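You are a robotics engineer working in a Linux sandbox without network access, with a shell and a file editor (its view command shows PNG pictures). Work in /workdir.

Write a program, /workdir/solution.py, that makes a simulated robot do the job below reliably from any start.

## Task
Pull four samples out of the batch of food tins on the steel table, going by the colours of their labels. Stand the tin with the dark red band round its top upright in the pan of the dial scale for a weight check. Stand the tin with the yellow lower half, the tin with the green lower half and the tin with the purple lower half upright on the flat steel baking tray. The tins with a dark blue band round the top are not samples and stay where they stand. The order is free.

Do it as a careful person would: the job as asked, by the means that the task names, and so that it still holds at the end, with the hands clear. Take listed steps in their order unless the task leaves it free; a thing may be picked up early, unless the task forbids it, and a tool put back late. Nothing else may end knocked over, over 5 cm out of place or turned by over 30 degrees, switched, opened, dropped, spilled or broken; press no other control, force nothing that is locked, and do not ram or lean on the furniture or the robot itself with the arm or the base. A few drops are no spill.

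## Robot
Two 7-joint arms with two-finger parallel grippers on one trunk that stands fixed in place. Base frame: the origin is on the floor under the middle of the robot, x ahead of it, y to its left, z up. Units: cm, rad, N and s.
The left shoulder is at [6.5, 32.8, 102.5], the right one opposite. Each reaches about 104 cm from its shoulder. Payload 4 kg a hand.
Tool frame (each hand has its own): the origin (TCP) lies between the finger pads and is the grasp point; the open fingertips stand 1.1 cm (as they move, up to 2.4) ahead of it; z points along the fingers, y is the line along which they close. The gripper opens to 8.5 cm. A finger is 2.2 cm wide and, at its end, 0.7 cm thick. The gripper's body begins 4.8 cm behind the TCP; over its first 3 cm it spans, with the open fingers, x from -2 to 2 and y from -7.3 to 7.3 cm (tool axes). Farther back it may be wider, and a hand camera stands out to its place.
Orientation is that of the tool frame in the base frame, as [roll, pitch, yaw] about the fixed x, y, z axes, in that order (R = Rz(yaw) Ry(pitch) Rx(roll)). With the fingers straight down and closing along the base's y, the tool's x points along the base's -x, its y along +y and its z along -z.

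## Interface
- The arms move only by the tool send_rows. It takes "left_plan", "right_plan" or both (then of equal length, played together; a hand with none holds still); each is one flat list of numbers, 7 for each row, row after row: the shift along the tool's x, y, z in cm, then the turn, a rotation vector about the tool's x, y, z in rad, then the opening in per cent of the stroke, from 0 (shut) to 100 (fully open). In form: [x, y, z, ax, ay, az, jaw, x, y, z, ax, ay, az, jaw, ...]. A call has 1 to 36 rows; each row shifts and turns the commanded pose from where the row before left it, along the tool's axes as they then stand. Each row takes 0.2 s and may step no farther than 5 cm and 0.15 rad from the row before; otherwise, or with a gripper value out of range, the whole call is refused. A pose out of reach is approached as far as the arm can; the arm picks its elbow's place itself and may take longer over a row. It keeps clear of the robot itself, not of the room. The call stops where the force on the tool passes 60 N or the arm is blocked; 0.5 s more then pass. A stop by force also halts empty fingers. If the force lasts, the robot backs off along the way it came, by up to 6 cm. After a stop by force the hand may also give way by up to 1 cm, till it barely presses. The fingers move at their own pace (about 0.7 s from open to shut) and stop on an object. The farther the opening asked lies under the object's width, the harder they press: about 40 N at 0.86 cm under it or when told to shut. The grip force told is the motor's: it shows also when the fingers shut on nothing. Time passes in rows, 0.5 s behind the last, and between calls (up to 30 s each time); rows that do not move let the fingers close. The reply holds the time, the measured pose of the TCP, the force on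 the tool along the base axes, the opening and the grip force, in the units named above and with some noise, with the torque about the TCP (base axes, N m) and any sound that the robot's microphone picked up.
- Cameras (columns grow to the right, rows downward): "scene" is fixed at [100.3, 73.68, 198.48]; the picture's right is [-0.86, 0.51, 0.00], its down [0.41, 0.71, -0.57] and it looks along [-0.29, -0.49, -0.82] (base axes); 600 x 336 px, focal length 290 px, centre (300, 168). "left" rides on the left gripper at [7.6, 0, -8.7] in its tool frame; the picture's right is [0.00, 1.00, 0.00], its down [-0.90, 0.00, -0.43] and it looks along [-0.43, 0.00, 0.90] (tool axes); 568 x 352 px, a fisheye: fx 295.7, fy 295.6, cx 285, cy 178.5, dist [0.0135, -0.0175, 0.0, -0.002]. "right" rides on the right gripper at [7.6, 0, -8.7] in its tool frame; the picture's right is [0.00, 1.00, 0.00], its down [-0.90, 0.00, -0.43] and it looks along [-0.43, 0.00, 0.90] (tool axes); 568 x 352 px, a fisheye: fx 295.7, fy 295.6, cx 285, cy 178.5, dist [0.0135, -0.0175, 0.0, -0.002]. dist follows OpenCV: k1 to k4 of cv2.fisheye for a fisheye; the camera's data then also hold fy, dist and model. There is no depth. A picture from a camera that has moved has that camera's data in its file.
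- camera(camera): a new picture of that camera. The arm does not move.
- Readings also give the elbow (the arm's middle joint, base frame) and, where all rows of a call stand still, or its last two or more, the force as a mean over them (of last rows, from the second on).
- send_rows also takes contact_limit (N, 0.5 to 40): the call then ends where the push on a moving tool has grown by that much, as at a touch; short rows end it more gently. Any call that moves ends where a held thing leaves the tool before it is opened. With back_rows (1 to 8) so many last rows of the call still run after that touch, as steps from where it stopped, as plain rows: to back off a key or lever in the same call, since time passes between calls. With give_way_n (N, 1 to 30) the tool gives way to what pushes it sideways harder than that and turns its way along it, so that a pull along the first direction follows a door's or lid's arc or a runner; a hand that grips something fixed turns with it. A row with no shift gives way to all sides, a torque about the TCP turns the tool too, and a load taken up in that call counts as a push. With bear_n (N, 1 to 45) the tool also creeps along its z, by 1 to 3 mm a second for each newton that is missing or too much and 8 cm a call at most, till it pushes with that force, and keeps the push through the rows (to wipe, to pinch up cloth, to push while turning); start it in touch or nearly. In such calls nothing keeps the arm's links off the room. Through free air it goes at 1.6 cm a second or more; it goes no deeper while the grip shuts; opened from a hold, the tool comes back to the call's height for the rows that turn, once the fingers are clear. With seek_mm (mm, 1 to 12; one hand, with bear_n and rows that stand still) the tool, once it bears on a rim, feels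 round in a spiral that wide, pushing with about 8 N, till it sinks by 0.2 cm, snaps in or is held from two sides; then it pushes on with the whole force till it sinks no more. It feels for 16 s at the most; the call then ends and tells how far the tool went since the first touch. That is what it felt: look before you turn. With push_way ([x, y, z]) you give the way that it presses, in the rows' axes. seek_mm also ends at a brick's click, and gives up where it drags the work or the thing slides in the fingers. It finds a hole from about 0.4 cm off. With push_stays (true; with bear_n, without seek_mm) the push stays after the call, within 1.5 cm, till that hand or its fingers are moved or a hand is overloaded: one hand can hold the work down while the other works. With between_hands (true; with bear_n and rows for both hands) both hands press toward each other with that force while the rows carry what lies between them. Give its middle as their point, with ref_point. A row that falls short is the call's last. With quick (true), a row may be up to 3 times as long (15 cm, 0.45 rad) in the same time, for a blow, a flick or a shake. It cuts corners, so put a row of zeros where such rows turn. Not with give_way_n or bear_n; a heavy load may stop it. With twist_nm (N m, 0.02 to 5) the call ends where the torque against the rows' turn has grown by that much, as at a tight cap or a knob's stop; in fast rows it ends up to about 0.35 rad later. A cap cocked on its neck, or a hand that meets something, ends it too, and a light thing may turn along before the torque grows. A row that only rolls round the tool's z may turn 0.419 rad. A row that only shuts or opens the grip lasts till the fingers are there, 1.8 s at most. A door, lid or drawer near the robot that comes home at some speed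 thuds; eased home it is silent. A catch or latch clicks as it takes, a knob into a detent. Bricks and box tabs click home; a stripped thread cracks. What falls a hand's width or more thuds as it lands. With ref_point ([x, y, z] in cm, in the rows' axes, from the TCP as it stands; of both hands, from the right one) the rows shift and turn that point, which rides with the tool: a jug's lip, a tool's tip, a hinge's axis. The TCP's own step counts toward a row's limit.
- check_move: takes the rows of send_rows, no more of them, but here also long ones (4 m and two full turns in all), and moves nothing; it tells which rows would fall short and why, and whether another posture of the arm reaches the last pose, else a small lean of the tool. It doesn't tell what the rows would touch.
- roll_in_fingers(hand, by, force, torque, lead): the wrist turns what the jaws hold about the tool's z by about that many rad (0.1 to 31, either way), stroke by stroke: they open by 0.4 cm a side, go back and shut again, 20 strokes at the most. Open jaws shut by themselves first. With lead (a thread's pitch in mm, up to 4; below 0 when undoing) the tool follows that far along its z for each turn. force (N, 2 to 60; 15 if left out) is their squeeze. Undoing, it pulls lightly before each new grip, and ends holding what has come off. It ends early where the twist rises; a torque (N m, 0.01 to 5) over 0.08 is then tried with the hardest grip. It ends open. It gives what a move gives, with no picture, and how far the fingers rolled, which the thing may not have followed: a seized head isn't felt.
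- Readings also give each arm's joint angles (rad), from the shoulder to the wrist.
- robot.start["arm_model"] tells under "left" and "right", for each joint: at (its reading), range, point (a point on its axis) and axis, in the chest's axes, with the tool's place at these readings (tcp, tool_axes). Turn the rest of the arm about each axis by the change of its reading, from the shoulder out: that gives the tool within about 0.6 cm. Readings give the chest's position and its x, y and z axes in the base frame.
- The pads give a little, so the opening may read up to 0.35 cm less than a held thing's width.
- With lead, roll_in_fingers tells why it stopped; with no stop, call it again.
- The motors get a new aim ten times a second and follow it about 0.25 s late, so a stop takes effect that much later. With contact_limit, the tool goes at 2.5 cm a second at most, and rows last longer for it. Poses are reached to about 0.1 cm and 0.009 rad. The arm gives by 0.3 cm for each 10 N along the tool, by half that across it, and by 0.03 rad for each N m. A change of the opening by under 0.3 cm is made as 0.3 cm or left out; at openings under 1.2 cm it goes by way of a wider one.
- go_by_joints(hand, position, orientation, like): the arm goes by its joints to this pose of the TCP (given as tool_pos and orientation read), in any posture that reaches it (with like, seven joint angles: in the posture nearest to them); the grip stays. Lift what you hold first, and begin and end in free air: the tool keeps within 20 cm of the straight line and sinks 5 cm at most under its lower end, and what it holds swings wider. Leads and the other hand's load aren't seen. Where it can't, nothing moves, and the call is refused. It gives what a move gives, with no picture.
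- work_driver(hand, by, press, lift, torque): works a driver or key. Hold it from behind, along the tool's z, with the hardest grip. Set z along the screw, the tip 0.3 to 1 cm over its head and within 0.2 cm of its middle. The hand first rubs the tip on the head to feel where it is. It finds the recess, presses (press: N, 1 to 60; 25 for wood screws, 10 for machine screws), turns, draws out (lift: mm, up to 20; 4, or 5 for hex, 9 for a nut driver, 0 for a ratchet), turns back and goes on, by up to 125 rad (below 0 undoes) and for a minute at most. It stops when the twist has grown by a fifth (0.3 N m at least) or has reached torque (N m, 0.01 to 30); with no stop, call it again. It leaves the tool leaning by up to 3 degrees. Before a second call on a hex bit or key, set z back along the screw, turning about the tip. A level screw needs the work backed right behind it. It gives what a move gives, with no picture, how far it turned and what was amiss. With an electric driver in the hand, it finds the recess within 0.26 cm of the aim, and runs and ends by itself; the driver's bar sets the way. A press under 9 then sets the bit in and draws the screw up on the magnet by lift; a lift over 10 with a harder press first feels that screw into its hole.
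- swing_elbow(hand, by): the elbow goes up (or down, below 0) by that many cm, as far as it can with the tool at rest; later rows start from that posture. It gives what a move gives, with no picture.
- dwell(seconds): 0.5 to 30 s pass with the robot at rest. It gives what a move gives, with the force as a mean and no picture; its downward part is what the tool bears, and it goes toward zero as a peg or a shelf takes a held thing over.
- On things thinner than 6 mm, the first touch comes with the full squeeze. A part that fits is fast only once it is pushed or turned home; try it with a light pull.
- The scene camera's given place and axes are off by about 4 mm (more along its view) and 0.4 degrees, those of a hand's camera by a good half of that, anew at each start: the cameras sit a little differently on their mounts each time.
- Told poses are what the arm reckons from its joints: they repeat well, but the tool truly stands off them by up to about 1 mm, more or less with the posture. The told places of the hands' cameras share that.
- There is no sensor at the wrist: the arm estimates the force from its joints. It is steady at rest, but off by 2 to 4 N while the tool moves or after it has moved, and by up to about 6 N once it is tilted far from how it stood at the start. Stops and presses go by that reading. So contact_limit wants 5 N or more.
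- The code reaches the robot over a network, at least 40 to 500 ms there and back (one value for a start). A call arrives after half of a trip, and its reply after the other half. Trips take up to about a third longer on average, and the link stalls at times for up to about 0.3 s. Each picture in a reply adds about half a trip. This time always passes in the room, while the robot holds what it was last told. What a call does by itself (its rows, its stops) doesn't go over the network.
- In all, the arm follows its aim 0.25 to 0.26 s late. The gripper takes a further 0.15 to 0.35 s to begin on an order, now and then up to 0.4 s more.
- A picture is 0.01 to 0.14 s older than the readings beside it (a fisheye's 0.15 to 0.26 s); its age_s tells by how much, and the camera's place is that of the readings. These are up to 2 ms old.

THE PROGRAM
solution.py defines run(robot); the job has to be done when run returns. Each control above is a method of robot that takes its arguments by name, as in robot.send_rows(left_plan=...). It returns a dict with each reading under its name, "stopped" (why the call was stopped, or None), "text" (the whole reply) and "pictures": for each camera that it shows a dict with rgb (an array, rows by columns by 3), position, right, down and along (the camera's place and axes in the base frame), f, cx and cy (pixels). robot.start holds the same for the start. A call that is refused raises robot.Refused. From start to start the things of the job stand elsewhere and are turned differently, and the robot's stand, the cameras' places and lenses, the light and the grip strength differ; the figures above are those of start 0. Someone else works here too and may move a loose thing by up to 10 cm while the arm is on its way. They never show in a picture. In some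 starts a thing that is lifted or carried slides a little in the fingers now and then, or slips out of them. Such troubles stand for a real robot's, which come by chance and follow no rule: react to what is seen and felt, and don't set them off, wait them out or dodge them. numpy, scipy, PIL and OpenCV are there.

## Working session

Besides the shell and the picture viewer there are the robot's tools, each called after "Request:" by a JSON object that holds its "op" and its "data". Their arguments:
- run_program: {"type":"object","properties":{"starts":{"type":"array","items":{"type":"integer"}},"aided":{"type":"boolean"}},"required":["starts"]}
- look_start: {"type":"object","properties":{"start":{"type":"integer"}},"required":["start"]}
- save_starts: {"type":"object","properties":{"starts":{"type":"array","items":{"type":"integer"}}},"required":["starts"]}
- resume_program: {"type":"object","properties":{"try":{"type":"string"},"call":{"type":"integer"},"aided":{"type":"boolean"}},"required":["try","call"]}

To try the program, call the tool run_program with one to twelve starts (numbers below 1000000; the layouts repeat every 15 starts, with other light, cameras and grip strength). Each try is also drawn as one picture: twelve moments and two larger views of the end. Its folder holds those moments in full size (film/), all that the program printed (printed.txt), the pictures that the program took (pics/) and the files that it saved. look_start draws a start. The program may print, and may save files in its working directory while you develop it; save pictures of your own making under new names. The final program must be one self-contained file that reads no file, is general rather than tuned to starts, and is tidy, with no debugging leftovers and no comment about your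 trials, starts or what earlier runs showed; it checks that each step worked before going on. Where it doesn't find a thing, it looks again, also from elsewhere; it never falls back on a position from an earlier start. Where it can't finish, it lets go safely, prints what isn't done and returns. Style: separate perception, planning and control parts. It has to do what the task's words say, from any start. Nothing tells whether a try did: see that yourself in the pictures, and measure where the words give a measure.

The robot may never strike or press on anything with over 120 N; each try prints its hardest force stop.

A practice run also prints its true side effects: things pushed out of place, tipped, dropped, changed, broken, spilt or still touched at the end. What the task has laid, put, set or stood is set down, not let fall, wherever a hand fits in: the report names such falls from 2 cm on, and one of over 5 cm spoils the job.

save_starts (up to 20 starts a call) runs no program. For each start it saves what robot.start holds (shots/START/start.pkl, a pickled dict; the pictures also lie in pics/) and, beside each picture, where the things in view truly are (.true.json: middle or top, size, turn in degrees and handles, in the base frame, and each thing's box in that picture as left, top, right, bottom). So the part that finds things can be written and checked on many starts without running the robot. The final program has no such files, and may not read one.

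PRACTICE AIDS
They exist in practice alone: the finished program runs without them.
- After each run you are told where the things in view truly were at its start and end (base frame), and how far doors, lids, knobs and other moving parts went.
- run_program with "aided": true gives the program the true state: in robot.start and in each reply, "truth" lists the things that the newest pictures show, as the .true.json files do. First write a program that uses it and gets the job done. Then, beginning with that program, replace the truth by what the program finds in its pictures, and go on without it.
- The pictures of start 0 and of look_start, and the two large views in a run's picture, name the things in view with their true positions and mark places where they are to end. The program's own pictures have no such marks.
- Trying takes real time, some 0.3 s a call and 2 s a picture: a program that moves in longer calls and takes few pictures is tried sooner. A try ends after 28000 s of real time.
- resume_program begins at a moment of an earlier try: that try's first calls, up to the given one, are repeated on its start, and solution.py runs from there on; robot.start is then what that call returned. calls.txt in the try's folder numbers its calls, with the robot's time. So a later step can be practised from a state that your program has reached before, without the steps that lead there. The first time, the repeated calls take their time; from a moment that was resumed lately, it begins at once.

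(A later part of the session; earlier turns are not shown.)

```bash
cd /workdir; ls; ls runs | tail -15; wc -l src/*.py; cat dev/build.sh; cat dev/summ.sh
```

```text
dev
pics
runs
shots
solution.py
src
start0
009_start2
009_start6
009_start8
010_start103
010_start104
010_start105
010_start106
010_start107
010_start108
010_start109
010_start110
010_start111
010_start112
010_start113
010_start114
  123 src/a_head.py
  371 src/b_perception.py
  255 src/c_planning.py
  160 src/d_control.py
  235 src/e_job.py
 1144 total
#!/bin/bash
cd /workdir
python - "$@" <<'P'
import sys
parts=[open('src/'+f).read().rstrip('\n') for f in ('a_head.py','b_perception.py','c_planning.py','d_control.py','e_job.py')]
s='\n\n\n'.join(parts)+'\n'
for extra in sys.argv[1:]: s+=open('dev/%s.py'%extra).read()
open('solution.py','w').write(s); compile(s,'solution.py','exec'); print(s.count('\n'),'lines')
P
#!/bin/bash
for d in /workdir/runs/$1; do echo "== $(basename $d)"; grep -E "TRANSFER|PRINT|fit_lid|slide|REFUSED|check " $d/log.txt | sed -E 's/TRANSFER (...)[a-z]* (.)[a-z]* (True|False) cost ([0-9.]*) tilt ([0-9]*).*/| \1 \2 \3 c\4 t\5/; s/ True//; s/ *fit_lid \[[^]]*\] */fit/; s/ *slide /s/; s/PRINT Looking again: /!!/; s/ *#[0-9]* check .*/CHK/; s/\(stopped in row[^:]*: (.{25}).*/(\1)/' | tr '\n' ' ' | tr -s ' '; echo; done
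```

```bash
cd /workdir; cat src/a_head.py src/b_perception.py
```

```text
"""Sorts four sample tins out of a batch by the colours of their labels.

The tin with the dark red band goes into the pan of the dial scale; the tins with a yellow, green and purple
lower half go onto the baking tray. The parts are: geometry, perception, planning, control and the job itself.
Lengths are in cm, angles in rad and forces in N, all in the robot's base frame unless said otherwise.
"""
from collections import Counter
from dataclasses import dataclass, field
from itertools import combinations, islice, product
from typing import NamedTuple

import cv2
import numpy as np
from scipy import ndimage, signal
from scipy.spatial import ConvexHull
from scipy.spatial.transform import Rotation

# ======================================================================================================================
# Geometry of the things and of the robot
# ======================================================================================================================

UP = np.array([0.0, 0.0, 1.0])
TABLE_Z = 90.0
TIN_RADIUS, TIN_HEIGHT = 3.7, 11.0
TRAY_HALF = np.array([18.0, 13.0])
TRAY_FLOOR_Z, TRAY_RIM_Z = TABLE_Z + 0.4, TABLE_Z + 1.8
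PAN_RADIUS, PAN_FLAT_RADIUS = 13.6, 6.1
PAN_FLOOR_Z, PAN_RIM_Z = TABLE_Z + 22.8, TABLE_Z + 27.0
SCALE_RADIUS, SCALE_PLATE_RADIUS, SCALE_PLATE_Z = 14.5, 16.5, TABLE_Z + 3.0

GOALS = {"yellow": "tray", "green": "tray", "purple": "tray", "red": "pan"}

SIDES = ("left", "right")
WRIST_TO_TCP = 31.0
CAMERA_IN_TOOL = np.array([7.6, 0.0, -8.7])
CAMERA_LEAN = 0.445


class Pose(NamedTuple):
    """A place and a rotation matrix whose columns are the frame's axes."""
    at: np.ndarray
    axes: np.ndarray

    def shifted(self, by):
        return Pose(self.at + by, self.axes)

    def raised(self, by):
        return self.shifted(UP * by)

    def at_least(self, z):
        return self.raised(max(0.0, z - self.at[2]))

    @property
    def wrist(self):
        return self.at - WRIST_TO_TCP * self.axes[:, 2]


def heading(angle):
    return np.array([np.cos(angle), np.sin(angle), 0.0])


def bearing(vector):
    return np.arctan2(vector[1], vector[0])


def flat_distance(a, b):
    return np.hypot(a[0] - b[0], a[1] - b[1])


def tool_axes(yaw, tilt):
    """Fingers that lean out of the vertical by tilt, towards yaw; they close level and the camera is on top."""
    z = heading(yaw) * np.sin(tilt) - UP * np.cos(tilt)
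    x = heading(yaw) * np.cos(tilt) + UP * np.sin(tilt)
    return np.column_stack([x, np.cross(z, x), z])


def turn_between(start, end):
    return Rotation.from_matrix(start.axes.T @ end.axes).as_rotvec()


def between(start, end, shares):
    """Poses at the given shares of the direct way from start to end."""
    turns = Rotation.from_rotvec(np.outer(shares, turn_between(start, end))).as_matrix()
    return [Pose(start.at + share * (end.at - start.at), start.axes @ turn) for share, turn in zip(shares, turns)]


def step_count(start, end, shift, turn):
    """How many steps of at most this shift and turn lead from start to end."""
    return int(np.ceil(max(np.linalg.norm(end.at - start.at) / shift, np.linalg.norm(turn_between(start, end)) / turn,
                           1e-6)))


def tool_pose(reading, side):
    axes = Rotation.from_euler("xyz", reading[side + "_orientation"]).as_matrix()
    return Pose(np.array(reading[side + "_tool_pos"]), axes)


def _hand_balls():
    """Balls (x, y, z, radius in the tool frame) that cover the open fingers, the hand, its camera and the wrist."""
    finger = [(0.6, 4.65, 0.7, 0.65), (0.6, 4.65, -0.6, 0.65), (0.6, 4.7, -1.9, 0.7), (0.7, 5.3, -3.0, 0.9),
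              (0.8, 6.5, -4.0, 1.0), (1.1, 4.7, -4.2, 1.0), (1.1, 3.4, -5.6, 1.1), (1.0, 6.3, -5.8, 1.1),
              (1.0, 6.3, -7.5, 1.1), (1.0, 4.5, -8.3, 1.3)]
    balls = [(x * i, y * j, z, r) for x, y, z, r in finger for i, j in product((-1, 1), repeat=2)]
    balls += [(2.2 * i, 2.2 * j, -8.3, 1.9) for i, j in product((-1, 1), repeat=2)]
    balls += [(0, 0, -11.0, 4.4), (0, 0, -14.0, 4.6), (7.6, 0, -10.0, 3.2)]
    balls += [(0, 0, z, 5.2) for z in np.arange(-17.0, -34.0, -4.0)]
    return np.array(balls)


HAND_BALLS = _hand_balls()


def hand_balls(pose):
    return np.column_stack([pose.at + HAND_BALLS[:, :3] @ pose.axes.T, HAND_BALLS[:, 3]])


def arm_balls(shoulder, elbow, pose):
    """Balls that cover a whole arm."""
    centres = np.vstack([np.linspace(shoulder - 32 * UP, shoulder, 7), np.linspace(shoulder, elbow, 10),
                         np.linspace(elbow, pose.wrist, 8)])
    return np.vstack([np.column_stack([centres, np.full(len(centres), 6.0)]), hand_balls(pose)])


# ======================================================================================================================
# Perception
# ======================================================================================================================

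# A lid's rim and its two pressed rings: radius and weight.
LID_RINGS = ((3.52, 1.0), (2.78, 0.6), (2.03, 0.5))
# The least scores at which a lid, the tray and the pan count as seen.
LID_SCORE, CLOSE_LID_SCORE, TRAY_SCORE, PAN_SCORE = 0.27, 0.3, 0.35, 0.2
# Where a label carries its colour (heights over the tin's foot), and that colour's range of hue (degrees in the
# plane of log(R/G) and log(B/G)) and least chroma, both against the label's own white.
BAND, WAIST, LOWER_HALF = (8.3, 11.0), (5.5, 8.0), (0.8, 4.2)
LABELS = {"blue": (BAND, (85, 135), 0.2), "red": (BAND, (-32, 5), 0.27), "purple": (LOWER_HALF, (-5, 35), 0.22),
          "yellow": (LOWER_HALF, (-95, -71), 0.4), "green": (LOWER_HALF, (-150, -103), 0.28)}


@dataclass(eq=False)
class Tin:
    """A tin: the middle of its foot, the way from there to its lid, and how much was seen of each label colour.
    One that has gone out of sight has only a last_colour."""
    foot: np.ndarray
    axis: np.ndarray = field(default_factory=UP.copy)
    votes: Counter = field(default_factory=Counter)
    lid_score: float = 0.0
    last_colour: str = None

    @property
    def colour(self):
        first, second = sorted(LABELS, key=lambda colour: -self.votes[colour])[:2]
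        return first if self.votes[first] > max(0.8, 2.5 * self.votes[second]) else None

    @property
    def standing(self):
        return self.axis[2] > 0.9

    @property
    def middle(self):
        return self.foot + self.axis * TIN_HEIGHT / 2


class Tray(NamedTuple):
    centre: np.ndarray
    yaw: float

    def to_local(self, point):
        offset = np.asarray(point)[..., :2] - self.centre
        return np.stack([offset @ heading(self.yaw)[:2], offset @ heading(self.yaw + np.pi / 2)[:2]], axis=-1)

    def to_base(self, local):
        return self.centre + local @ np.array([heading(self.yaw)[:2], heading(self.yaw + np.pi / 2)[:2]])

    def inside_by(self, point):
        return (TRAY_HALF - np.abs(self.to_local(point))).min(axis=-1)


def project(camera, points):
    """Column and row of the points in a camera's picture; far outside it for those behind the camera."""
    offset = np.asarray(points) - camera["position"]
    x, y, z = (offset @ np.asarray(camera[axis]) for axis in ("right", "down", "along"))
    scale = 1 / np.maximum(z, 1e-3)
    if camera.get("model") == "fisheye":
        radius = np.hypot(x, y) + 1e-9
        angle = np.minimum(np.arctan2(radius, z), 1.4)
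        scale = angle * (1 + sum(k * angle ** (2 * i + 2) for i, k in enumerate(camera["dist"]))) / radius
    column = camera["cx"] - 0.5 + camera["f"] * x * scale
    row = camera["cy"] - 0.5 + camera.get("fy", camera["f"]) * y * scale
    return np.clip(np.stack([column, row], axis=-1), -5000, 5000).astype(np.float32)


def sample(image, pixels):
    return cv2.remap(image, pixels[..., 0], pixels[..., 1], cv2.INTER_LINEAR)


def mount_error(picture, pose, width, mean_log_grey):
    """How far a hand's camera sits from its told place (tool frame), from where it sees the open finger pads."""
    edges = []
    for side in (-1, 1):
        pad = side * width / 2
        edges += [(x, pad, 1.1, 0, -0.7 * side, 0.7) for x in np.linspace(-0.9, 0.9, 14)]
        edges += [(1.1, pad + side * y, 1.1, 0.5, 0, 0.87) for y in np.linspace(0.1, 0.6, 8)]
        edges += [(-1.1, pad, z, 0, -side, 0) for z in np.linspace(-2.3, 0.8, 16)]
    points, outward = np.hsplit(np.array(edges), 2)
    grey = cv2.GaussianBlur(mean_log_grey, (0, 0), 0.8)
    best = np.zeros(3)
    for step, count in ((0.09, 9), (0.02, 4)):
        errors = best + step * np.array(list(product(range(-count, count + 1), repeat=3)))
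        outside, inside = (sample(grey, project(picture, pose.at + (points + gap * outward - errors[:, None])
                                                @ pose.axes.T)) for gap in (0.05, -0.05))
        contrast = np.tanh((outside - inside) / 0.4).mean(axis=1)
        best = errors[contrast.argmax()]
    return best if contrast.max() > 0.3 else np.zeros(3)


class View:
    """One picture, with the robot masked out, and the direction and strength of its edges."""

    def __init__(self, picture, hiding_balls):
        self.camera = picture
        self.position = np.asarray(picture["position"])
        self.close = picture.get("model") == "fisheye"
        self.rgb = picture["rgb"].astype(np.float32)
        self.usable = self._usable(hiding_balls)
        smooth = cv2.GaussianBlur(self.rgb, (0, 0), 0.7)
        gx, gy = cv2.Sobel(smooth, cv2.CV_32F, 1, 0) / 8, cv2.Sobel(smooth, cv2.CV_32F, 0, 1) / 8
        tensor = np.dstack([(gx * gx).mean(axis=2), (gx * gy).mean(axis=2), (gy * gy).mean(axis=2)])
        self.white = np.percentile(self.rgb[self.usable > 0], 90, axis=0)
        faint = self.white.mean() / 40
        self.tensor = tensor / (tensor[..., :1] + tensor[..., 2:] + faint ** 2)

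    def _usable(self, balls):
        camera = self.camera
        mask = np.zeros(self.rgb.shape[:2], np.float32)
        mask[2:-2, 2:-2] = 1
        if self.close:
            rows, columns = np.indices(mask.shape)
            mask[np.hypot(columns - camera["cx"], rows - camera["cy"]) > 1.04 * camera["f"]] = 0
        for *centre, radius in balls:
            offset = centre - self.position
            if offset @ camera["along"] > radius:
                size = camera["f"] * np.arcsin(min(1.0, (radius + 0.25) / np.linalg.norm(offset)))
                cv2.circle(mask, tuple(int(v) for v in project(camera, centre)), int(size), 0, -1)
        return mask

    def sharpness(self, points, normals):
        """Pixels per cm on surfaces with these normals; 0 where the picture doesn't show them."""
        offset = self.position - points
        facing = (offset * normals).sum(axis=-1) / (offset ** 2).sum(axis=-1)
        return self.camera["f"] * np.maximum(facing, 0) * (sample(self.usable, project(self.camera, points)) > 0.99)

    def level_edges(self, grid):
        """Edges on a level grid of points as complex numbers: strength (0 to 1) and twice their normal's angle."""
        pixels = project(self.camera, grid)
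        xx, xy, yy = np.moveaxis(sample(self.tensor, pixels), -1, 0)
        u, v = (np.gradient(part, axis=1) + 1j * np.gradient(part, axis=0) for part in np.moveaxis(pixels, -1, 0))
        turned = xx * u * u + 2 * xy * u * v + yy * v * v
        size = xx * np.abs(u) ** 2 + 2 * xy * (u * v.conj()).real + yy * np.abs(v) ** 2
        return turned * (xx + yy) / (size + 1e-9)

    def chroma(self, points):
        """How colourful the picture is at the points, against its own white."""
        ratio = np.log((sample(self.rgb, project(self.camera, points)) + 8) / (self.white + 8))
        return ratio.max(axis=-1) - ratio.min(axis=-1)


def level_grid(centre, reach, z, cell):
    steps = np.arange(-round(reach / cell), round(reach / cell) + 1) * cell
    x, y = np.meshgrid(centre[0] + steps, centre[1] + steps)
    return np.stack([x, y, np.full_like(x, z)], axis=-1)


class LevelMap:
    """What several views show on one level plane; each place is told mostly by the views that see it best."""

    def __init__(self, views, centre, reach, z, cell):
        self.grid, self.cell = level_grid(centre, reach, z, cell), cell
        weights = np.array([view.sharpness(self.grid, UP) for view in views])
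        weights = weights ** 2 * (weights > np.array([3.0 * view.close for view in views])[:, None, None])
        self.seen = (weights.sum(axis=0) > 0).astype(float)
        weights /= weights.sum(axis=0) + 1e-9
        self.edges = sum(weight * view.level_edges(self.grid) for weight, view in zip(weights, views))
        self.chroma = sum(weight * view.chroma(self.grid) for weight, view in zip(weights, views))

    def offsets(self, reach):
        """The places of a pattern that reaches so far, as complex numbers."""
        points = level_grid((0, 0), reach, 0, self.cell)
        return points[..., 0] + 1j * points[..., 1]

    def mean(self, values, pattern, least_seen=0.7):
        """The mean of the values under a point-symmetric pattern, for each place of the pattern's middle."""
        pattern = pattern / np.abs(pattern).sum()
        seen = signal.fftconvolve(self.seen, np.abs(pattern), "same")
        return signal.fftconvolve(values, pattern, "same").real / np.maximum(seen, least_seen)

    def circles(self, rings, blur):
        """How well edges run along concentric circles about each place."""
        at = self.offsets(max(radius for radius, _ in rings) + 3 * blur)
        weight = sum(share * np.exp(-0.5 * ((np.abs(at) - radius) / blur) ** 2) for radius, share in rings)
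        return self.mean(self.edges, weight * np.exp(-2j * np.angle(at)))

    def ring_mean(self, values, inner, outer):
        distance = np.abs(self.offsets(outer))
        return self.mean(values, 1.0 * ((distance >= inner) & (distance <= outer)), 0.2)

    def best(self, scores, near=None, within=np.inf):
        """The place and value of the highest score, if need be within a distance of a point."""
        if near is not None:
            scores = np.where(np.linalg.norm(self.grid[..., :2] - near[:2], axis=-1) <= within, scores, -np.inf)
        index = np.unravel_index(scores.argmax(), scores.shape)
        return self.grid[index][:2], scores[index]


def find_pan(views, near, within):
    """The middle of the scale's pan and its score: a circle of the right size, plain and grey within."""
    plane = LevelMap(views, near, within + PAN_RADIUS + 2, PAN_RIM_Z, 0.4)
    busy = plane.ring_mean(np.abs(plane.edges), 7.5, PAN_RADIUS - 2.5)
    colourful = np.maximum(plane.ring_mean(plane.chroma, 7.5, PAN_RADIUS - 1.5) - 0.25, 0)
    return plane.best(plane.circles([(PAN_RADIUS - 0.1, 1.0)], 0.3) - 0.3 * busy - colourful, near, within)


def find_tray(views, near, within):
    """The baking tray and its score: a rectangular rim of the right size round a plain, grey floor."""
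    plane = LevelMap(views, near, within + 24, TRAY_RIM_Z - 0.4, 0.5)
    clutter = 0.6 * np.abs(plane.edges) + np.maximum(plane.chroma - 0.3, 0)
    at = plane.offsets(23.5)

    def fit(yaw):
        local = at * np.exp(-1j * yaw)
        x, y = np.abs(local.real) - TRAY_HALF[0] + 0.45, np.abs(local.imag) - TRAY_HALF[1] + 0.45
        ends = plane.mean(plane.edges, np.exp(-0.5 * (x / 0.4) ** 2 - 2j * yaw) * (y < -1))
        sides = plane.mean(plane.edges, -np.exp(-0.5 * (y / 0.4) ** 2 - 2j * yaw) * (x < -1))
        rim = np.sqrt(np.maximum(ends, 0) * np.maximum(sides, 0))
        centre, score = plane.best(rim - plane.mean(clutter, 1.0 * (np.maximum(x, y) < -2), 0.2), near, within)
        return Tray(centre, yaw), score

    coarse, _ = max(map(fit, np.radians(np.arange(0, 180, 5))), key=lambda found: found[1])
    return max(map(fit, coarse.yaw + np.radians(np.arange(-3, 4))), key=lambda found: found[1])


def fit_lid(view, foot, within):
    """Where a standing tin that is expected near this foot truly is, and the score of its lid, from a close view."""
    plane = LevelMap([view], foot, within + TIN_RADIUS + 0.6, foot[2] + TIN_HEIGHT - 0.1, 0.05)
    place, score = plane.best(plane.circles(LID_RINGS, 0.12), foot, within)
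    return np.append(place, foot[2]), score


def held_foot_z(view, pose, grip_height):
    """How high the foot of the tin in the fingers is, from the size of its lid; None if the lid isn't made out."""
    feet = [pose.at - (grip_height + slide) * UP for slide in np.arange(-0.6, 7.5 - (grip_height - 5.0), 0.3)]
    foot, score = max((fit_lid(view, foot, 0.8) for foot in feet), key=lambda found: found[1])
    return foot[2] if score > CLOSE_LID_SCORE else None


def label_patch(view, tin, heights, others):
    """Colours of the label that faces the view between two heights, and their sharpness; one row per height."""
    towards = view.position - tin.middle
    towards -= (towards @ tin.axis) * tin.axis
    towards /= np.linalg.norm(towards) + 1e-9
    angles = np.linspace(-1.0, 1.0, 17)[:, None]
    normals = np.cos(angles) * towards + np.sin(angles) * np.cross(tin.axis, towards)
    points = tin.foot + TIN_RADIUS * normals + np.linspace(*heights, 10)[:, None, None] * tin.axis
    sharpness = view.sharpness(points, normals)
    rays = view.position - points
    for other in others:
        if other.standing:
            closest = ((other.foot - points) * rays)[..., :2].sum(axis=-1) / (rays[..., :2] ** 2).sum(axis=-1)
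            over_lid = (other.foot[2] + TIN_HEIGHT - points[..., 2]) / rays[..., 2]
            nearest = points + np.clip(closest, 0, np.maximum(over_lid, 0))[..., None] * rays
            sharpness *= np.linalg.norm((nearest - other.foot)[..., :2], axis=-1) > TIN_RADIUS + 0.2
    return sample(view.rgb, project(view.camera, points)), sharpness * (sharpness > 1.0)


def label_votes(view, tin, others):
    """How much of each label colour a view shows on a tin: the share of its part of the label times its sharpness."""
    votes = {}
    patches = {heights: label_patch(view, tin, heights, others) for heights in (BAND, WAIST, LOWER_HALF)}
    waist = patches[WAIST][0][patches[WAIST][1] > 0]
    if len(waist) < 25:
        return votes
    white = waist[waist.sum(axis=1) >= np.percentile(waist.sum(axis=1), 60)].mean(axis=0)
    shade = np.log((white + 8) / (view.white + 8))
    if shade.mean() < -0.5 or np.ptp(shade) > 0.25:
        return votes
    for colour, (heights, (low, high), least_chroma) in LABELS.items():
        rgb, sharpness = patches[heights]
        red, green, blue = np.moveaxis(np.log((rgb + 8) / (white + 8)), -1, 0)
        hue = np.degrees(np.arctan2(blue - green, red - green))
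        matches = (hue > low) & (hue < high) & (np.hypot(blue - green, red - green) > least_chroma)
        if heights == BAND:
            matches &= np.maximum(red, blue) < -0.35
        rows = np.sort((matches * np.minimum(sharpness, 5.0)).mean(axis=1))
        votes[colour] = rows[-(4 if heights == BAND else 8):].mean()
    return votes


def add_votes(tins, views):
    for tin, view in product(tins, views):
        others = [other for other in tins if other is not tin and other.lid_score > 0.25]
        tin.votes.update(label_votes(view, tin, others))


def find_lids(views, near, within, foot_z):
    """Possible tins that stand at one height: grey discs with a lid's rings."""
    plane = LevelMap(views, near, within + TIN_RADIUS + 1, foot_z + TIN_HEIGHT, 0.25)
    scores = plane.circles(LID_RINGS, 0.18) - np.maximum(plane.ring_mean(plane.chroma, 0, 3.2) - 0.3, 0)
    peaks = np.argwhere((scores == ndimage.maximum_filter(scores, 9)) & (scores > 0.16))
    tins = []
    for index in sorted(map(tuple, peaks), key=lambda index: -scores[index]):
        foot = np.append(plane.grid[index][:2], foot_z)
        if flat_distance(foot, near) <= within and all(flat_distance(foot, tin.foot) > 6.5 for tin in tins):
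            tins.append(Tin(foot, lid_score=scores[index]))
    return tins


@dataclass
class Scene:
    """What is known of the table: the middle of the batch, the tins, the tray and the middle of the pan."""
    focus: np.ndarray
    tins: list = field(default_factory=list)
    tray: Tray = None
    pan: np.ndarray = None

    def sample_tin(self, colour):
        tins = [tin for tin in self.tins if tin.colour == colour]
        return max(tins, key=lambda tin: tin.votes[colour] * tin.lid_score, default=None)

    def place_of(self, tin):
        if tin.foot[2] > PAN_FLOOR_Z - 1:
            return "pan"
        return "tray" if self.tray and self.tray.inside_by(tin.foot) > TIN_RADIUS else "table"


def locate(find, least_score, views, known, near, within):
    """The tray or the pan: as close views show it, else as it was known if it is still seen there, else wherever it is
    seen within a distance of a place, else as it was known."""
    if known is not None:
        place = known.centre if isinstance(known, Tray) else known
        close_views = [view for view in views if view.close]
        found, score = find(close_views, place, 12.0) if close_views else (None, 0.0)
        if score > least_score:
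            return found
        if find(views, place, 2.5)[1] > least_score:
            return known
    found, score = find(views, near, within)
    return found if score > least_score else known


def find_tins(views, scene):
    """Possible tins on the table and the tray, round the batch and the tray, and in the pan."""
    other_end = scene.tray.centre if scene.tray else scene.focus
    tins = find_lids(views, (scene.focus + other_end) / 2, 45.0 + flat_distance(scene.focus, other_end) / 2, TABLE_Z)
    if scene.pan is None:
        return tins
    return ([tin for tin in tins if flat_distance(tin.foot, scene.pan) > PAN_RADIUS]
            + find_lids(views, scene.pan, PAN_FLAT_RADIUS, PAN_FLOOR_Z))


def identify(tins, views, earlier_tins):
    """The true tins among possible ones, with their colours. One that stands where a tin stood before is taken for
    the same. An earlier tin that isn't found again is kept, as an obstacle, till it turns up."""
    earlier_tins = [old for old in earlier_tins if old.colour or old.last_colour]
    for tin, old in product(tins, earlier_tins):
        if old.colour and old.standing and np.linalg.norm(tin.foot - old.foot) < 2.0:
            tin.votes[old.colour] = 1.0
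    add_votes(tins, views)
    read = [tin for tin in tins if tin.colour]
    found = read + [tin for tin in tins if not tin.colour and tin.lid_score > LID_SCORE
                    and min((np.linalg.norm(tin.foot - other.foot) for other in read), default=0.0) < 18.0]
    for old in earlier_tins:
        colour = old.colour or old.last_colour
        turned_up = colour in GOALS and any(tin.colour == colour for tin in read)
        if not turned_up and all(np.linalg.norm(tin.middle - old.middle) > 6.5 for tin in found):
            found.append(Tin(old.foot, old.axis, last_colour=colour))
    return found


def read_scene(views, before):
    """The scene that these views show, given what was known before."""
    scene = Scene(before.focus)
    scene.tray = locate(find_tray, TRAY_SCORE, views, before.tray, before.focus, 70.0)
    scene.pan = locate(find_pan, PAN_SCORE, views, before.pan, before.focus, 55.0)
    close_views = [view for view in views if view.close]
    scene.tins = identify(find_tins(close_views, scene) if close_views else [], close_views, before.tins)
    batch = [tin.middle[:2] for tin in scene.tins if (tin.colour or tin.last_colour) and scene.place_of(tin) == "table"]
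    if batch:
        scene.focus = (np.min(batch, axis=0) + np.max(batch, axis=0)) / 2
    return scene


def aim_of(picture):
    """The place among the tins' heights that a camera points at."""
    position, along = np.asarray(picture["position"]), np.asarray(picture["along"])
    return (position + along * (TABLE_Z + TIN_HEIGHT / 2 - position[2]) / along[2])[:2]
```

```bash
cd /workdir; cat src/c_planning.py src/d_control.py
```

```text
# ======================================================================================================================
# Planning
# ======================================================================================================================

GRIP_HEIGHT, LYING_GRIP_HEIGHT = TIN_HEIGHT - 2.7, TIN_HEIGHT / 2 + 1.0
HOVER = 7.5
# Heights of the TCP at which even a tin that has slid down to the fingertips clears the tray, other tins and the pan.
LOW, OVER_TINS, OVER_PAN = (top + TIN_HEIGHT + 2.3 for top in (TRAY_RIM_Z, TABLE_Z + TIN_HEIGHT, PAN_RIM_Z))
# Distances from the shoulder to the wrist that an arm can work at.
NEAREST, FARTHEST = 30.0, 71.5
TRAY_MARGIN, TRAY_SPACING = 7.5, 11.9


class Hold(NamedTuple):
    """How a hand holds a tin: the TCP's height over the foot and the fingers' tilt, once the tin is upright."""
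    height: float
    tilt: float


class Transfer(NamedTuple):
    """A way to move one tin: the pose that grips it and the poses from there to the one that sets it down."""
    cost: float
    side: str
    tin: Tin
    hold: Hold
    grip: Pose
    carry: list
    to_goal: bool


class Space:
    """What a hand keeps clear of: a floor and upright posts on it. The room beyond the job's things isn't mapped,
    so the wrist also stays between them and the robot."""

    def __init__(self, scene, shoulders, without=None, travelling=False):
        self.floor = TABLE_Z + (TIN_HEIGHT if travelling else 0.0)
        posts = [(1e3, 1e3, 0.0, 0.0)]
        for tin in scene.tins:
            if tin is not without and tin.standing:
                posts.append((*tin.foot[:2], TIN_RADIUS, tin.foot[2] + TIN_HEIGHT))
            elif tin is not without:
                posts += [(*(tin.middle + shift * tin.axis)[:2], TIN_RADIUS + 0.8, tin.middle[2] + TIN_RADIUS)
                          for shift in (-3.0, 0.0, 3.0)]
        things = [scene.focus] + [tin.foot[:2] for tin in scene.tins]
        if scene.pan is not None:
            posts += [(*scene.pan, SCALE_RADIUS, PAN_RIM_Z), (*scene.pan, SCALE_PLATE_RADIUS, SCALE_PLATE_Z)]
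            posts += [(*scene.pan, PAN_FLAT_RADIUS, PAN_FLOOR_Z + TIN_HEIGHT)] if travelling else []
            things.append(scene.pan)
        if scene.tray:
            things += list(scene.tray.to_base((TRAY_HALF - 5.0) * np.array(list(product((-1, 1), repeat=2)))))
        self.posts, self.things = np.array(posts), np.array(things)
        self.room = ConvexHull(np.vstack([self.things, [at[:2] for at in shoulders.values()]]), qhull_options="QJ")

    def _side_and_over(self, points):
        side = np.linalg.norm(points[..., None, :2] - self.posts[:, :2], axis=-1) - self.posts[:, 2]
        return side, points[..., None, 2] - self.posts[:, 3]

    def hand_gap(self, poses):
        """The least distance of the hand from anything, over these poses."""
        balls = np.vstack([hand_balls(pose) for pose in poses])
        side, over = self._side_and_over(balls[:, :3])
        gaps = np.where((side > 0) & (over > 0), np.hypot(side, over), np.maximum(side, over)).min(axis=1)
        return (np.minimum(gaps, balls[:, 2] - self.floor) - balls[:, 3]).min()

    def tin_gaps(self, feet):
        """The distance of upright tins with these feet from each post that they don't pass over."""
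        side, over = self._side_and_over(feet)
        return np.where(over > 0, np.inf, side - TIN_RADIUS)

    def strays_by(self, pose):
        return (self.room.equations @ np.append(pose.wrist[:2], 1.0)).max()

    def table_places(self):
        """A grid of places that lie between the job's things, and so over the table."""
        edges = ConvexHull(self.things, qhull_options="QJ").equations
        places = level_grid(self.things.mean(axis=0), 60.0, 1.0, 2.5).reshape(-1, 3)
        return places[(places @ edges.T).max(axis=1) < 0][:, :2]


def trace(path):
    """Poses along a path, close enough together to check it by."""
    return [pose for start, end in zip(path, path[1:])
            for pose in between(start, end, np.linspace(0, 1, step_count(start, end, 2.5, 0.15) + 1))]


def stretch(shoulder, pose):
    return np.linalg.norm(pose.wrist - shoulder)


def home_pose(shoulder):
    return Pose(np.array([shoulder[0] + 31.0, shoulder[1], TABLE_Z + 39.0]), tool_axes(0.0, 0.5))


def free_ways(start, goal, space):
    """Clear paths for an empty hand, the plainest first. Straight up from a pose is always clear."""
    ends = [(start, goal)]
    for z in (LOW + 6.0, OVER_TINS + 7.0, OVER_PAN):
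        ends += [(start.at_least(z), goal), (start, goal.at_least(z)), (start.at_least(z), goal.at_least(z))]
    for first, last in ends:
        if space.hand_gap(trace([first, last])) > 2.0:
            yield [first, last, goal]


def view_poses(shoulder, target, slant, swing, space):
    """Poses from which a hand's camera looks at the target, those nearest to the wanted slant and swing first."""
    found = []
    for turn, lean, distance in product(np.radians(range(-60, 61, 20)), np.radians(range(5, 56, 10)), (30, 37, 45, 53)):
        yaw = bearing(target - shoulder) + turn
        axes = tool_axes(yaw, lean + CAMERA_LEAN - 0.14)
        pose = Pose(target - distance * tool_axes(yaw, lean)[:, 2] - axes @ CAMERA_IN_TOOL, axes)
        ahead = (pose.wrist - shoulder) @ heading(yaw - turn)
        if (36 < stretch(shoulder, pose) < 69 and ahead > 8 and pose.at[2] > PAN_RIM_Z + 4
                and space.strays_by(pose) < 6 and space.hand_gap([pose]) > 4):
            cost = 0.7 * abs(turn - swing) + 2 * abs(lean - slant) + abs(distance - 45) / 30 + max(0, 16 - ahead) / 30
            found.append((cost, pose))
    return [pose for _, pose in sorted(found, key=lambda option: option[0])]


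def check_pose(grip):
    """The pose over a grip from which the camera sees the whole lid."""
    lean = grip.axes[:, 2] * (1, 1, 0)
    return grip.shifted(HOVER * UP - 5.0 * lean * (lean @ lean))


def stance_cost(shoulder, pose, top, space):
    """How awkward it is to work in this pose and straight above it up to a height; infinite if it can't be done."""
    low, high = sorted(stretch(shoulder, each) for each in (pose, pose.raised(HOVER).at_least(top)))
    if low < NEAREST or high > FARTHEST or space.strays_by(pose) > 10:
        return np.inf
    gap = space.hand_gap([pose])
    if gap < 0.3:
        return np.inf
    return 0.5 * max(0, 2.5 - gap) ** 2 + 0.03 * max(0, high - 66) ** 2 + 0.02 * max(0, 38 - low) ** 2


def stances(shoulder, point, tilt, top, space):
    """The best few ways to turn a hand of this tilt about the vertical through a point: cost, yaw and pose."""
    found = []
    for turn in np.radians(range(-75, 76, 15)):
        yaw = bearing(point - shoulder) + turn
        pose = Pose(point, tool_axes(yaw, tilt))
        found.append((stance_cost(shoulder, pose, top, space) + 0.5 * turn ** 2, yaw, pose))
    return sorted((stance for stance in found if stance[0] < np.inf), key=lambda stance: stance[0])[:3]


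def grips(shoulder, tin, space):
    """Ways to grip a tin: cost, pose and hold."""
    if tin.standing:
        for tilt in np.radians(range(20, 81, 5)):
            for cost, _, pose in stances(shoulder, tin.foot + GRIP_HEIGHT * UP, tilt, LOW, space):
                yield cost + 2 * (tilt - 0.5) ** 2, pose, Hold(GRIP_HEIGHT, tilt)
    else:
        for tilt in np.radians((70, 80, 90)):
            pose = Pose(tin.foot + LYING_GRIP_HEIGHT * tin.axis, tool_axes(bearing(tin.axis), tilt - np.pi / 2))
            yield stance_cost(shoulder, pose, LOW, space) + tilt, pose, Hold(LYING_GRIP_HEIGHT, tilt)


def routes(start, goal, space):
    """Ways for a held tin from the TCP's place to over a goal: cost, the first leg's height, the corner, and the
    second leg's height. A tin is rather carried round other tins, low over the table, than over them."""
    corners = np.vstack([start[:2], space.table_places()])
    lengths = np.linalg.norm(corners - start[:2], axis=1) + np.linalg.norm(corners - goal[:2], axis=1)
    shares = np.linspace(0, 1, 25)[:, None, None]
    in_pan = goal[2] > PAN_FLOOR_Z - 1

    def gaps(begin, end, z):
        places = begin + shares * (end - begin)
        return space.tin_gaps(np.dstack([places, np.full(places.shape[:2], z - TIN_HEIGHT - 2.0)]))

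    found = []
    for first, height_cost in ((LOW, 0.0), (OVER_TINS, 4.0), (OVER_PAN, 8.0)):
        if first > start[2] - 1:
            second = OVER_PAN if in_pan else first
            leaving, arriving = gaps(start[:2], corners, first), gaps(corners, goal[:2], second)
            leaving = np.where(leaving >= leaving[0] - 0.01, np.inf, leaving)
            rising = gaps(corners, corners, first) if second > first else np.full_like(leaving, np.inf)
            arriving = np.where((arriving >= arriving[-1] - 0.01), np.inf, arriving)
            gap = np.minimum(np.minimum(leaving, arriving), rising).min(axis=(0, 2))
            costs = np.where(gap > 1.0, 0.03 * lengths + 0.3 * np.maximum(3.5 - gap, 0) ** 2, np.inf)
            costs[1:] += 0.1 + 0.02 * in_pan * np.linalg.norm(corners[1:] - start[:2], axis=1)
            if costs.min() < np.inf:
                found.append((costs.min() + height_cost, first, corners[costs.argmin()], second))
    return found


def carries(shoulder, start, hold, goal, ways, space):
    """Paths that take a held tin from the start pose, by one of the ways, down to a goal: cost and poses."""
    start_yaw = bearing(np.cross(UP, start.axes[:, 1]))
    start_tilt = np.arctan2(start.axes[2, 0], -start.axes[2, 2])
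    for way_cost, first, corner, second in ways:
        for cost, yaw, end in stances(shoulder, goal + hold.height * UP, hold.tilt, second, space):
            turn = (yaw - start_yaw + np.pi) % (2 * np.pi) - np.pi
            share = flat_distance(start.at, corner) / (flat_distance(start.at, corner) + flat_distance(corner, goal) + 1)
            share = share if abs(start_tilt - hold.tilt) < 0.5 else 1.0
            via = Pose(np.append(corner, first), tool_axes(start_yaw + share * turn, start_tilt))
            path = [start.at_least(first), via, via.at_least(second), end.at_least(second), end]
            if all(NEAREST < stretch(shoulder, pose) < FARTHEST for pose in path):
                yield way_cost + cost + 0.1 * turn ** 2, path


def carry_is_clear(path, space):
    return space.hand_gap(trace(path[:-1])) > min(1.5, space.hand_gap([path[0], path[-2]]) - 0.1)


def tray_goals(scene, tin, shoulder):
    """Places on the tray that leave room for the other samples, near the arm; the farthest is filled first."""
    limits = TRAY_HALF - TRAY_MARGIN
    places = scene.tray.to_base(np.array(list(product(np.linspace(-1, 1, 15), (-1, 0, 1)))) * limits)
    others = [other for other in scene.tins if other is not tin]
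    free = [place for place in places if all(flat_distance(place, other.middle) > TRAY_SPACING - 0.8 for other in others)]
    there = {other.colour for other in others if scene.place_of(other) == "tray"}
    for count in range(max(1, sum(goal == "tray" and colour not in there for colour, goal in GOALS.items())), 0, -1):
        groups = [group for group in combinations(free, count)
                  if all(flat_distance(*pair) > TRAY_SPACING for pair in combinations(group, 2))]
        if groups:
            best = min(groups, key=lambda group: sum(flat_distance(place, shoulder) ** 4 for place in group))
            return [np.append(place, TRAY_FLOOR_Z) for place in sorted(best, key=lambda p: -flat_distance(p, shoulder))]
    return []


def goals(scene, tin, shoulder):
    """Where the tin's foot may end, the best first."""
    return [np.append(scene.pan, PAN_FLOOR_Z)] if GOALS[tin.colour] == "pan" else tray_goals(scene, tin, shoulder)


def resting_places(scene, tin, space, shoulders):
    """Roomy places on the table, near both arms, where a tin can be stood in order to grip it anew."""
    feet = np.array([np.append(place, TABLE_Z) for place in space.table_places()
                     if scene.tray.inside_by(place) < -TIN_RADIUS - 2
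                     and (not tin.standing or flat_distance(place, tin.foot) > 8)]).reshape(-1, 3)
    room = np.minimum(space.tin_gaps(feet).min(axis=1), 9.0)
    far = np.max([np.linalg.norm(feet - shoulder, axis=1) for shoulder in shoulders], axis=0)
    chosen = []
    for index in np.argsort(0.1 * far - room):
        if room[index] > 3.0 and all(flat_distance(feet[index], other) > 7 for other in chosen):
            chosen.append(feet[index])
    return chosen[:4]


def transfers(scene, tins, shoulders, to_goal):
    """Ways to take one of these tins to its goal, or else to a resting place, the best first. The tin for the pan
    needs the most room for the hand, so it is rather taken late."""
    found = []
    for tin, (side, shoulder) in product(tins, shoulders.items()):
        space = Space(scene, shoulders, without=tin)
        places = goals(scene, tin, shoulder) if to_goal else resting_places(scene, tin, space, shoulders.values())
        options = [option for option in grips(shoulder, tin, space) if option[0] < np.inf]
        for rank, place in enumerate(places if options else []):
            ways = routes(options[0][1].at, place, space)
            lateness = rank + 1.5 * (GOALS[tin.colour] == "pan")
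            found += [(Transfer(grip_cost + cost + lateness, side, tin, hold, grip, carry, to_goal), space)
                      for grip_cost, grip, hold in options
                      for cost, carry in carries(shoulder, grip, hold, place, ways, space)]
    found.sort(key=lambda option: option[0].cost)
    return (transfer for transfer, space in found if carry_is_clear(transfer.carry, space))
# ======================================================================================================================
# Control
# ======================================================================================================================

OPEN, SHUT = 100, 0
MOST_ROWS = 36
EASY_POSTURE = [0.0, 0.0, 0.0, 1.5, 0.0, 1.3, 0.0]


class Trouble(Exception):
    """A step didn't go as planned, so the table has to be looked at anew."""


class Arm:
    """One arm with its gripper and camera."""

    def __init__(self, rig, side):
        self.rig, self.robot, self.side = rig, rig.robot, side
        self.shoulder = np.add(rig.reading["arm_model"][side]["point"][1], rig.reading["chest position"])
        self.home = home_pose(self.shoulder)
        self.jaw = OPEN
        self.open_hand_pictures, self.camera_error = [], np.zeros(3)

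    @property
    def pose(self):
        return tool_pose(self.rig.reading, self.side)

    @property
    def width(self):
        return self.rig.reading[self.side + "_width"]

    @property
    def holds_tin(self):
        return self.jaw == SHUT and abs(self.width - 2 * TIN_RADIUS) < 0.7

    @property
    def balls(self):
        return arm_balls(self.shoulder, np.array(self.rig.reading[self.side + "_elbow"]), self.pose)

    def _plan(self, poses):
        rows = [(*(start.axes.T @ (end.at - start.at)), *turn_between(start, end), self.jaw)
                for start, end in zip(poses, poses[1:])]
        return {self.side + "_plan": [float(value) for row in rows for value in row]}

    def _send(self, poses, **guards):
        """Plays the steps between these poses; gives why they were stopped, if they were."""
        for first in range(0, len(poses) - 1, MOST_ROWS):
            self.rig.reading = self.robot.send_rows(**self._plan(poses[first:first + MOST_ROWS + 1]), **guards)
            if self.rig.reading["stopped"]:
                return self.rig.reading["stopped"]
        return None

    def reaches(self, path):
        try:
            return "short" not in self.robot.check_move(**self._plan([self.pose] + path))["text"]
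        except self.robot.Refused:
            return False

    def move(self, path, step=4.0, slack=1.5):
        """Goes along the path, easing in and out of each leg, and comes to rest within the slack of its end."""
        poses = [self.pose]
        for end in path:
            count = step_count(poses[-1], end, step, 0.13)
            if step_count(poses[-1], end, 0.3, 0.03) > 1:
                speeds = np.r_[1 / 3, 2 / 3, np.ones(count - 1), 2 / 3, 1 / 3]
                poses += between(poses[-1], end, np.cumsum(speeds) / speeds.sum())
        stopped = len(poses) > 1 and self._send(poses + poses[-1:])
        if stopped or np.linalg.norm(self.pose.at - path[-1].at) > slack:
            raise Trouble(f"the {self.side} hand didn't get where it was going ({stopped or 'out of reach'})")

    def feel_to(self, end, step, limit):
        """Creeps to a pose; tells whether it touched something on the way."""
        shares = np.linspace(0, 1, step_count(self.pose, end, step, 0.05) + 1)
        return bool(self._send(between(self.pose, end, shares), contact_limit=limit))

    def set_jaw(self, jaw):
        self.jaw = jaw
        self._send([self.pose, self.pose])

    def withdraw(self):
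        """Draws the hand up and back to about home, as it is turned."""
        self.move([Pose(self.home.at, self.pose.axes)], slack=10.0)

    def unwind(self):
        """Takes an easy posture at home, far from the joints' ends."""
        goal = {"hand": self.side, "position": self.home.at.tolist(),
                "orientation": Rotation.from_matrix(self.home.axes).as_euler("xyz").tolist()}
        for posture in ({"like": EASY_POSTURE}, {}):
            try:
                self.rig.reading = self.robot.go_by_joints(**goal, **posture)
                return
            except self.robot.Refused:
                continue

    def travel(self, goal, space, then=()):
        """Takes the empty hand to the goal, if it has a clear way there from which the further poses are in reach."""
        for way in islice(free_ways(self.pose, goal, space), 3):
            if self.reaches(way + list(then)):
                self.move(way)
                return True
        return False

    def go_home(self, space):
        if not self.travel(self.home, space):
            self.withdraw()
        self.unwind()

    def look(self, hiding_balls):
        """A view from the hand's camera, whose mount is calibrated on the open fingers."""
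        picture = self.robot.camera(camera=self.side)["pictures"][self.side]
        if self.jaw == OPEN:
            self.open_hand_pictures.append(np.log(picture["rgb"].mean(axis=2, dtype=np.float32) + 20))
            self.camera_error = mount_error(picture, self.pose, self.width, np.mean(self.open_hand_pictures, axis=0))
        picture = dict(picture, position=picture["position"] + self.pose.axes @ self.camera_error)
        return View(picture, hiding_balls)


class Rig:
    """The robot with its latest readings. One arm works at a time, while the other waits at home."""

    def __init__(self, robot):
        self.robot, self.reading = robot, robot.start
        self.arms = {side: Arm(self, side) for side in SIDES}
        self.shoulders = {side: arm.shoulder for side, arm in self.arms.items()}
        self.working = None

    def get_ready(self):
        for arm in self.arms.values():
            arm.withdraw()
            arm.unwind()

    def take(self, side, space):
        """The arm of that side, with the other one out of its way."""
        if self.working not in (None, self.arms[side]):
            self.park(space)
        self.working = self.arms[side]
        return self.working

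    def park(self, space):
        if self.working:
            self.working.go_home(space)
        self.working = None

    def let_go(self):
        """Leaves the working hand empty and above the tins; what it holds is first lowered till it bears."""
        arm = self.working
        if arm and arm.holds_tin:
            arm.feel_to(arm.pose.raised(TABLE_Z + 4.0 - arm.pose.at[2]), step=0.3, limit=7)
        if arm:
            arm.set_jaw(OPEN)
            arm.move([arm.pose.raised(2.0).at_least(LOW + 1.0)], step=2.0, slack=3.0)

    def look(self, camera, at_load=False):
        """A new view, with the arms masked out, and also a tin that they hold unless that is what is looked at."""
        balls = [arm.balls for arm in self.arms.values()]
        balls += [np.append(arm.pose.at - drop * UP, TIN_RADIUS + 0.9) for arm in self.arms.values()
                  if arm.holds_tin and not at_load for drop in (-1.0, 2.0, 5.0, 8.0)]
        if camera in self.arms:
            return self.arms[camera].look(np.vstack(balls))
        return View(self.robot.camera(camera=camera)["pictures"][camera], np.vstack(balls))
```

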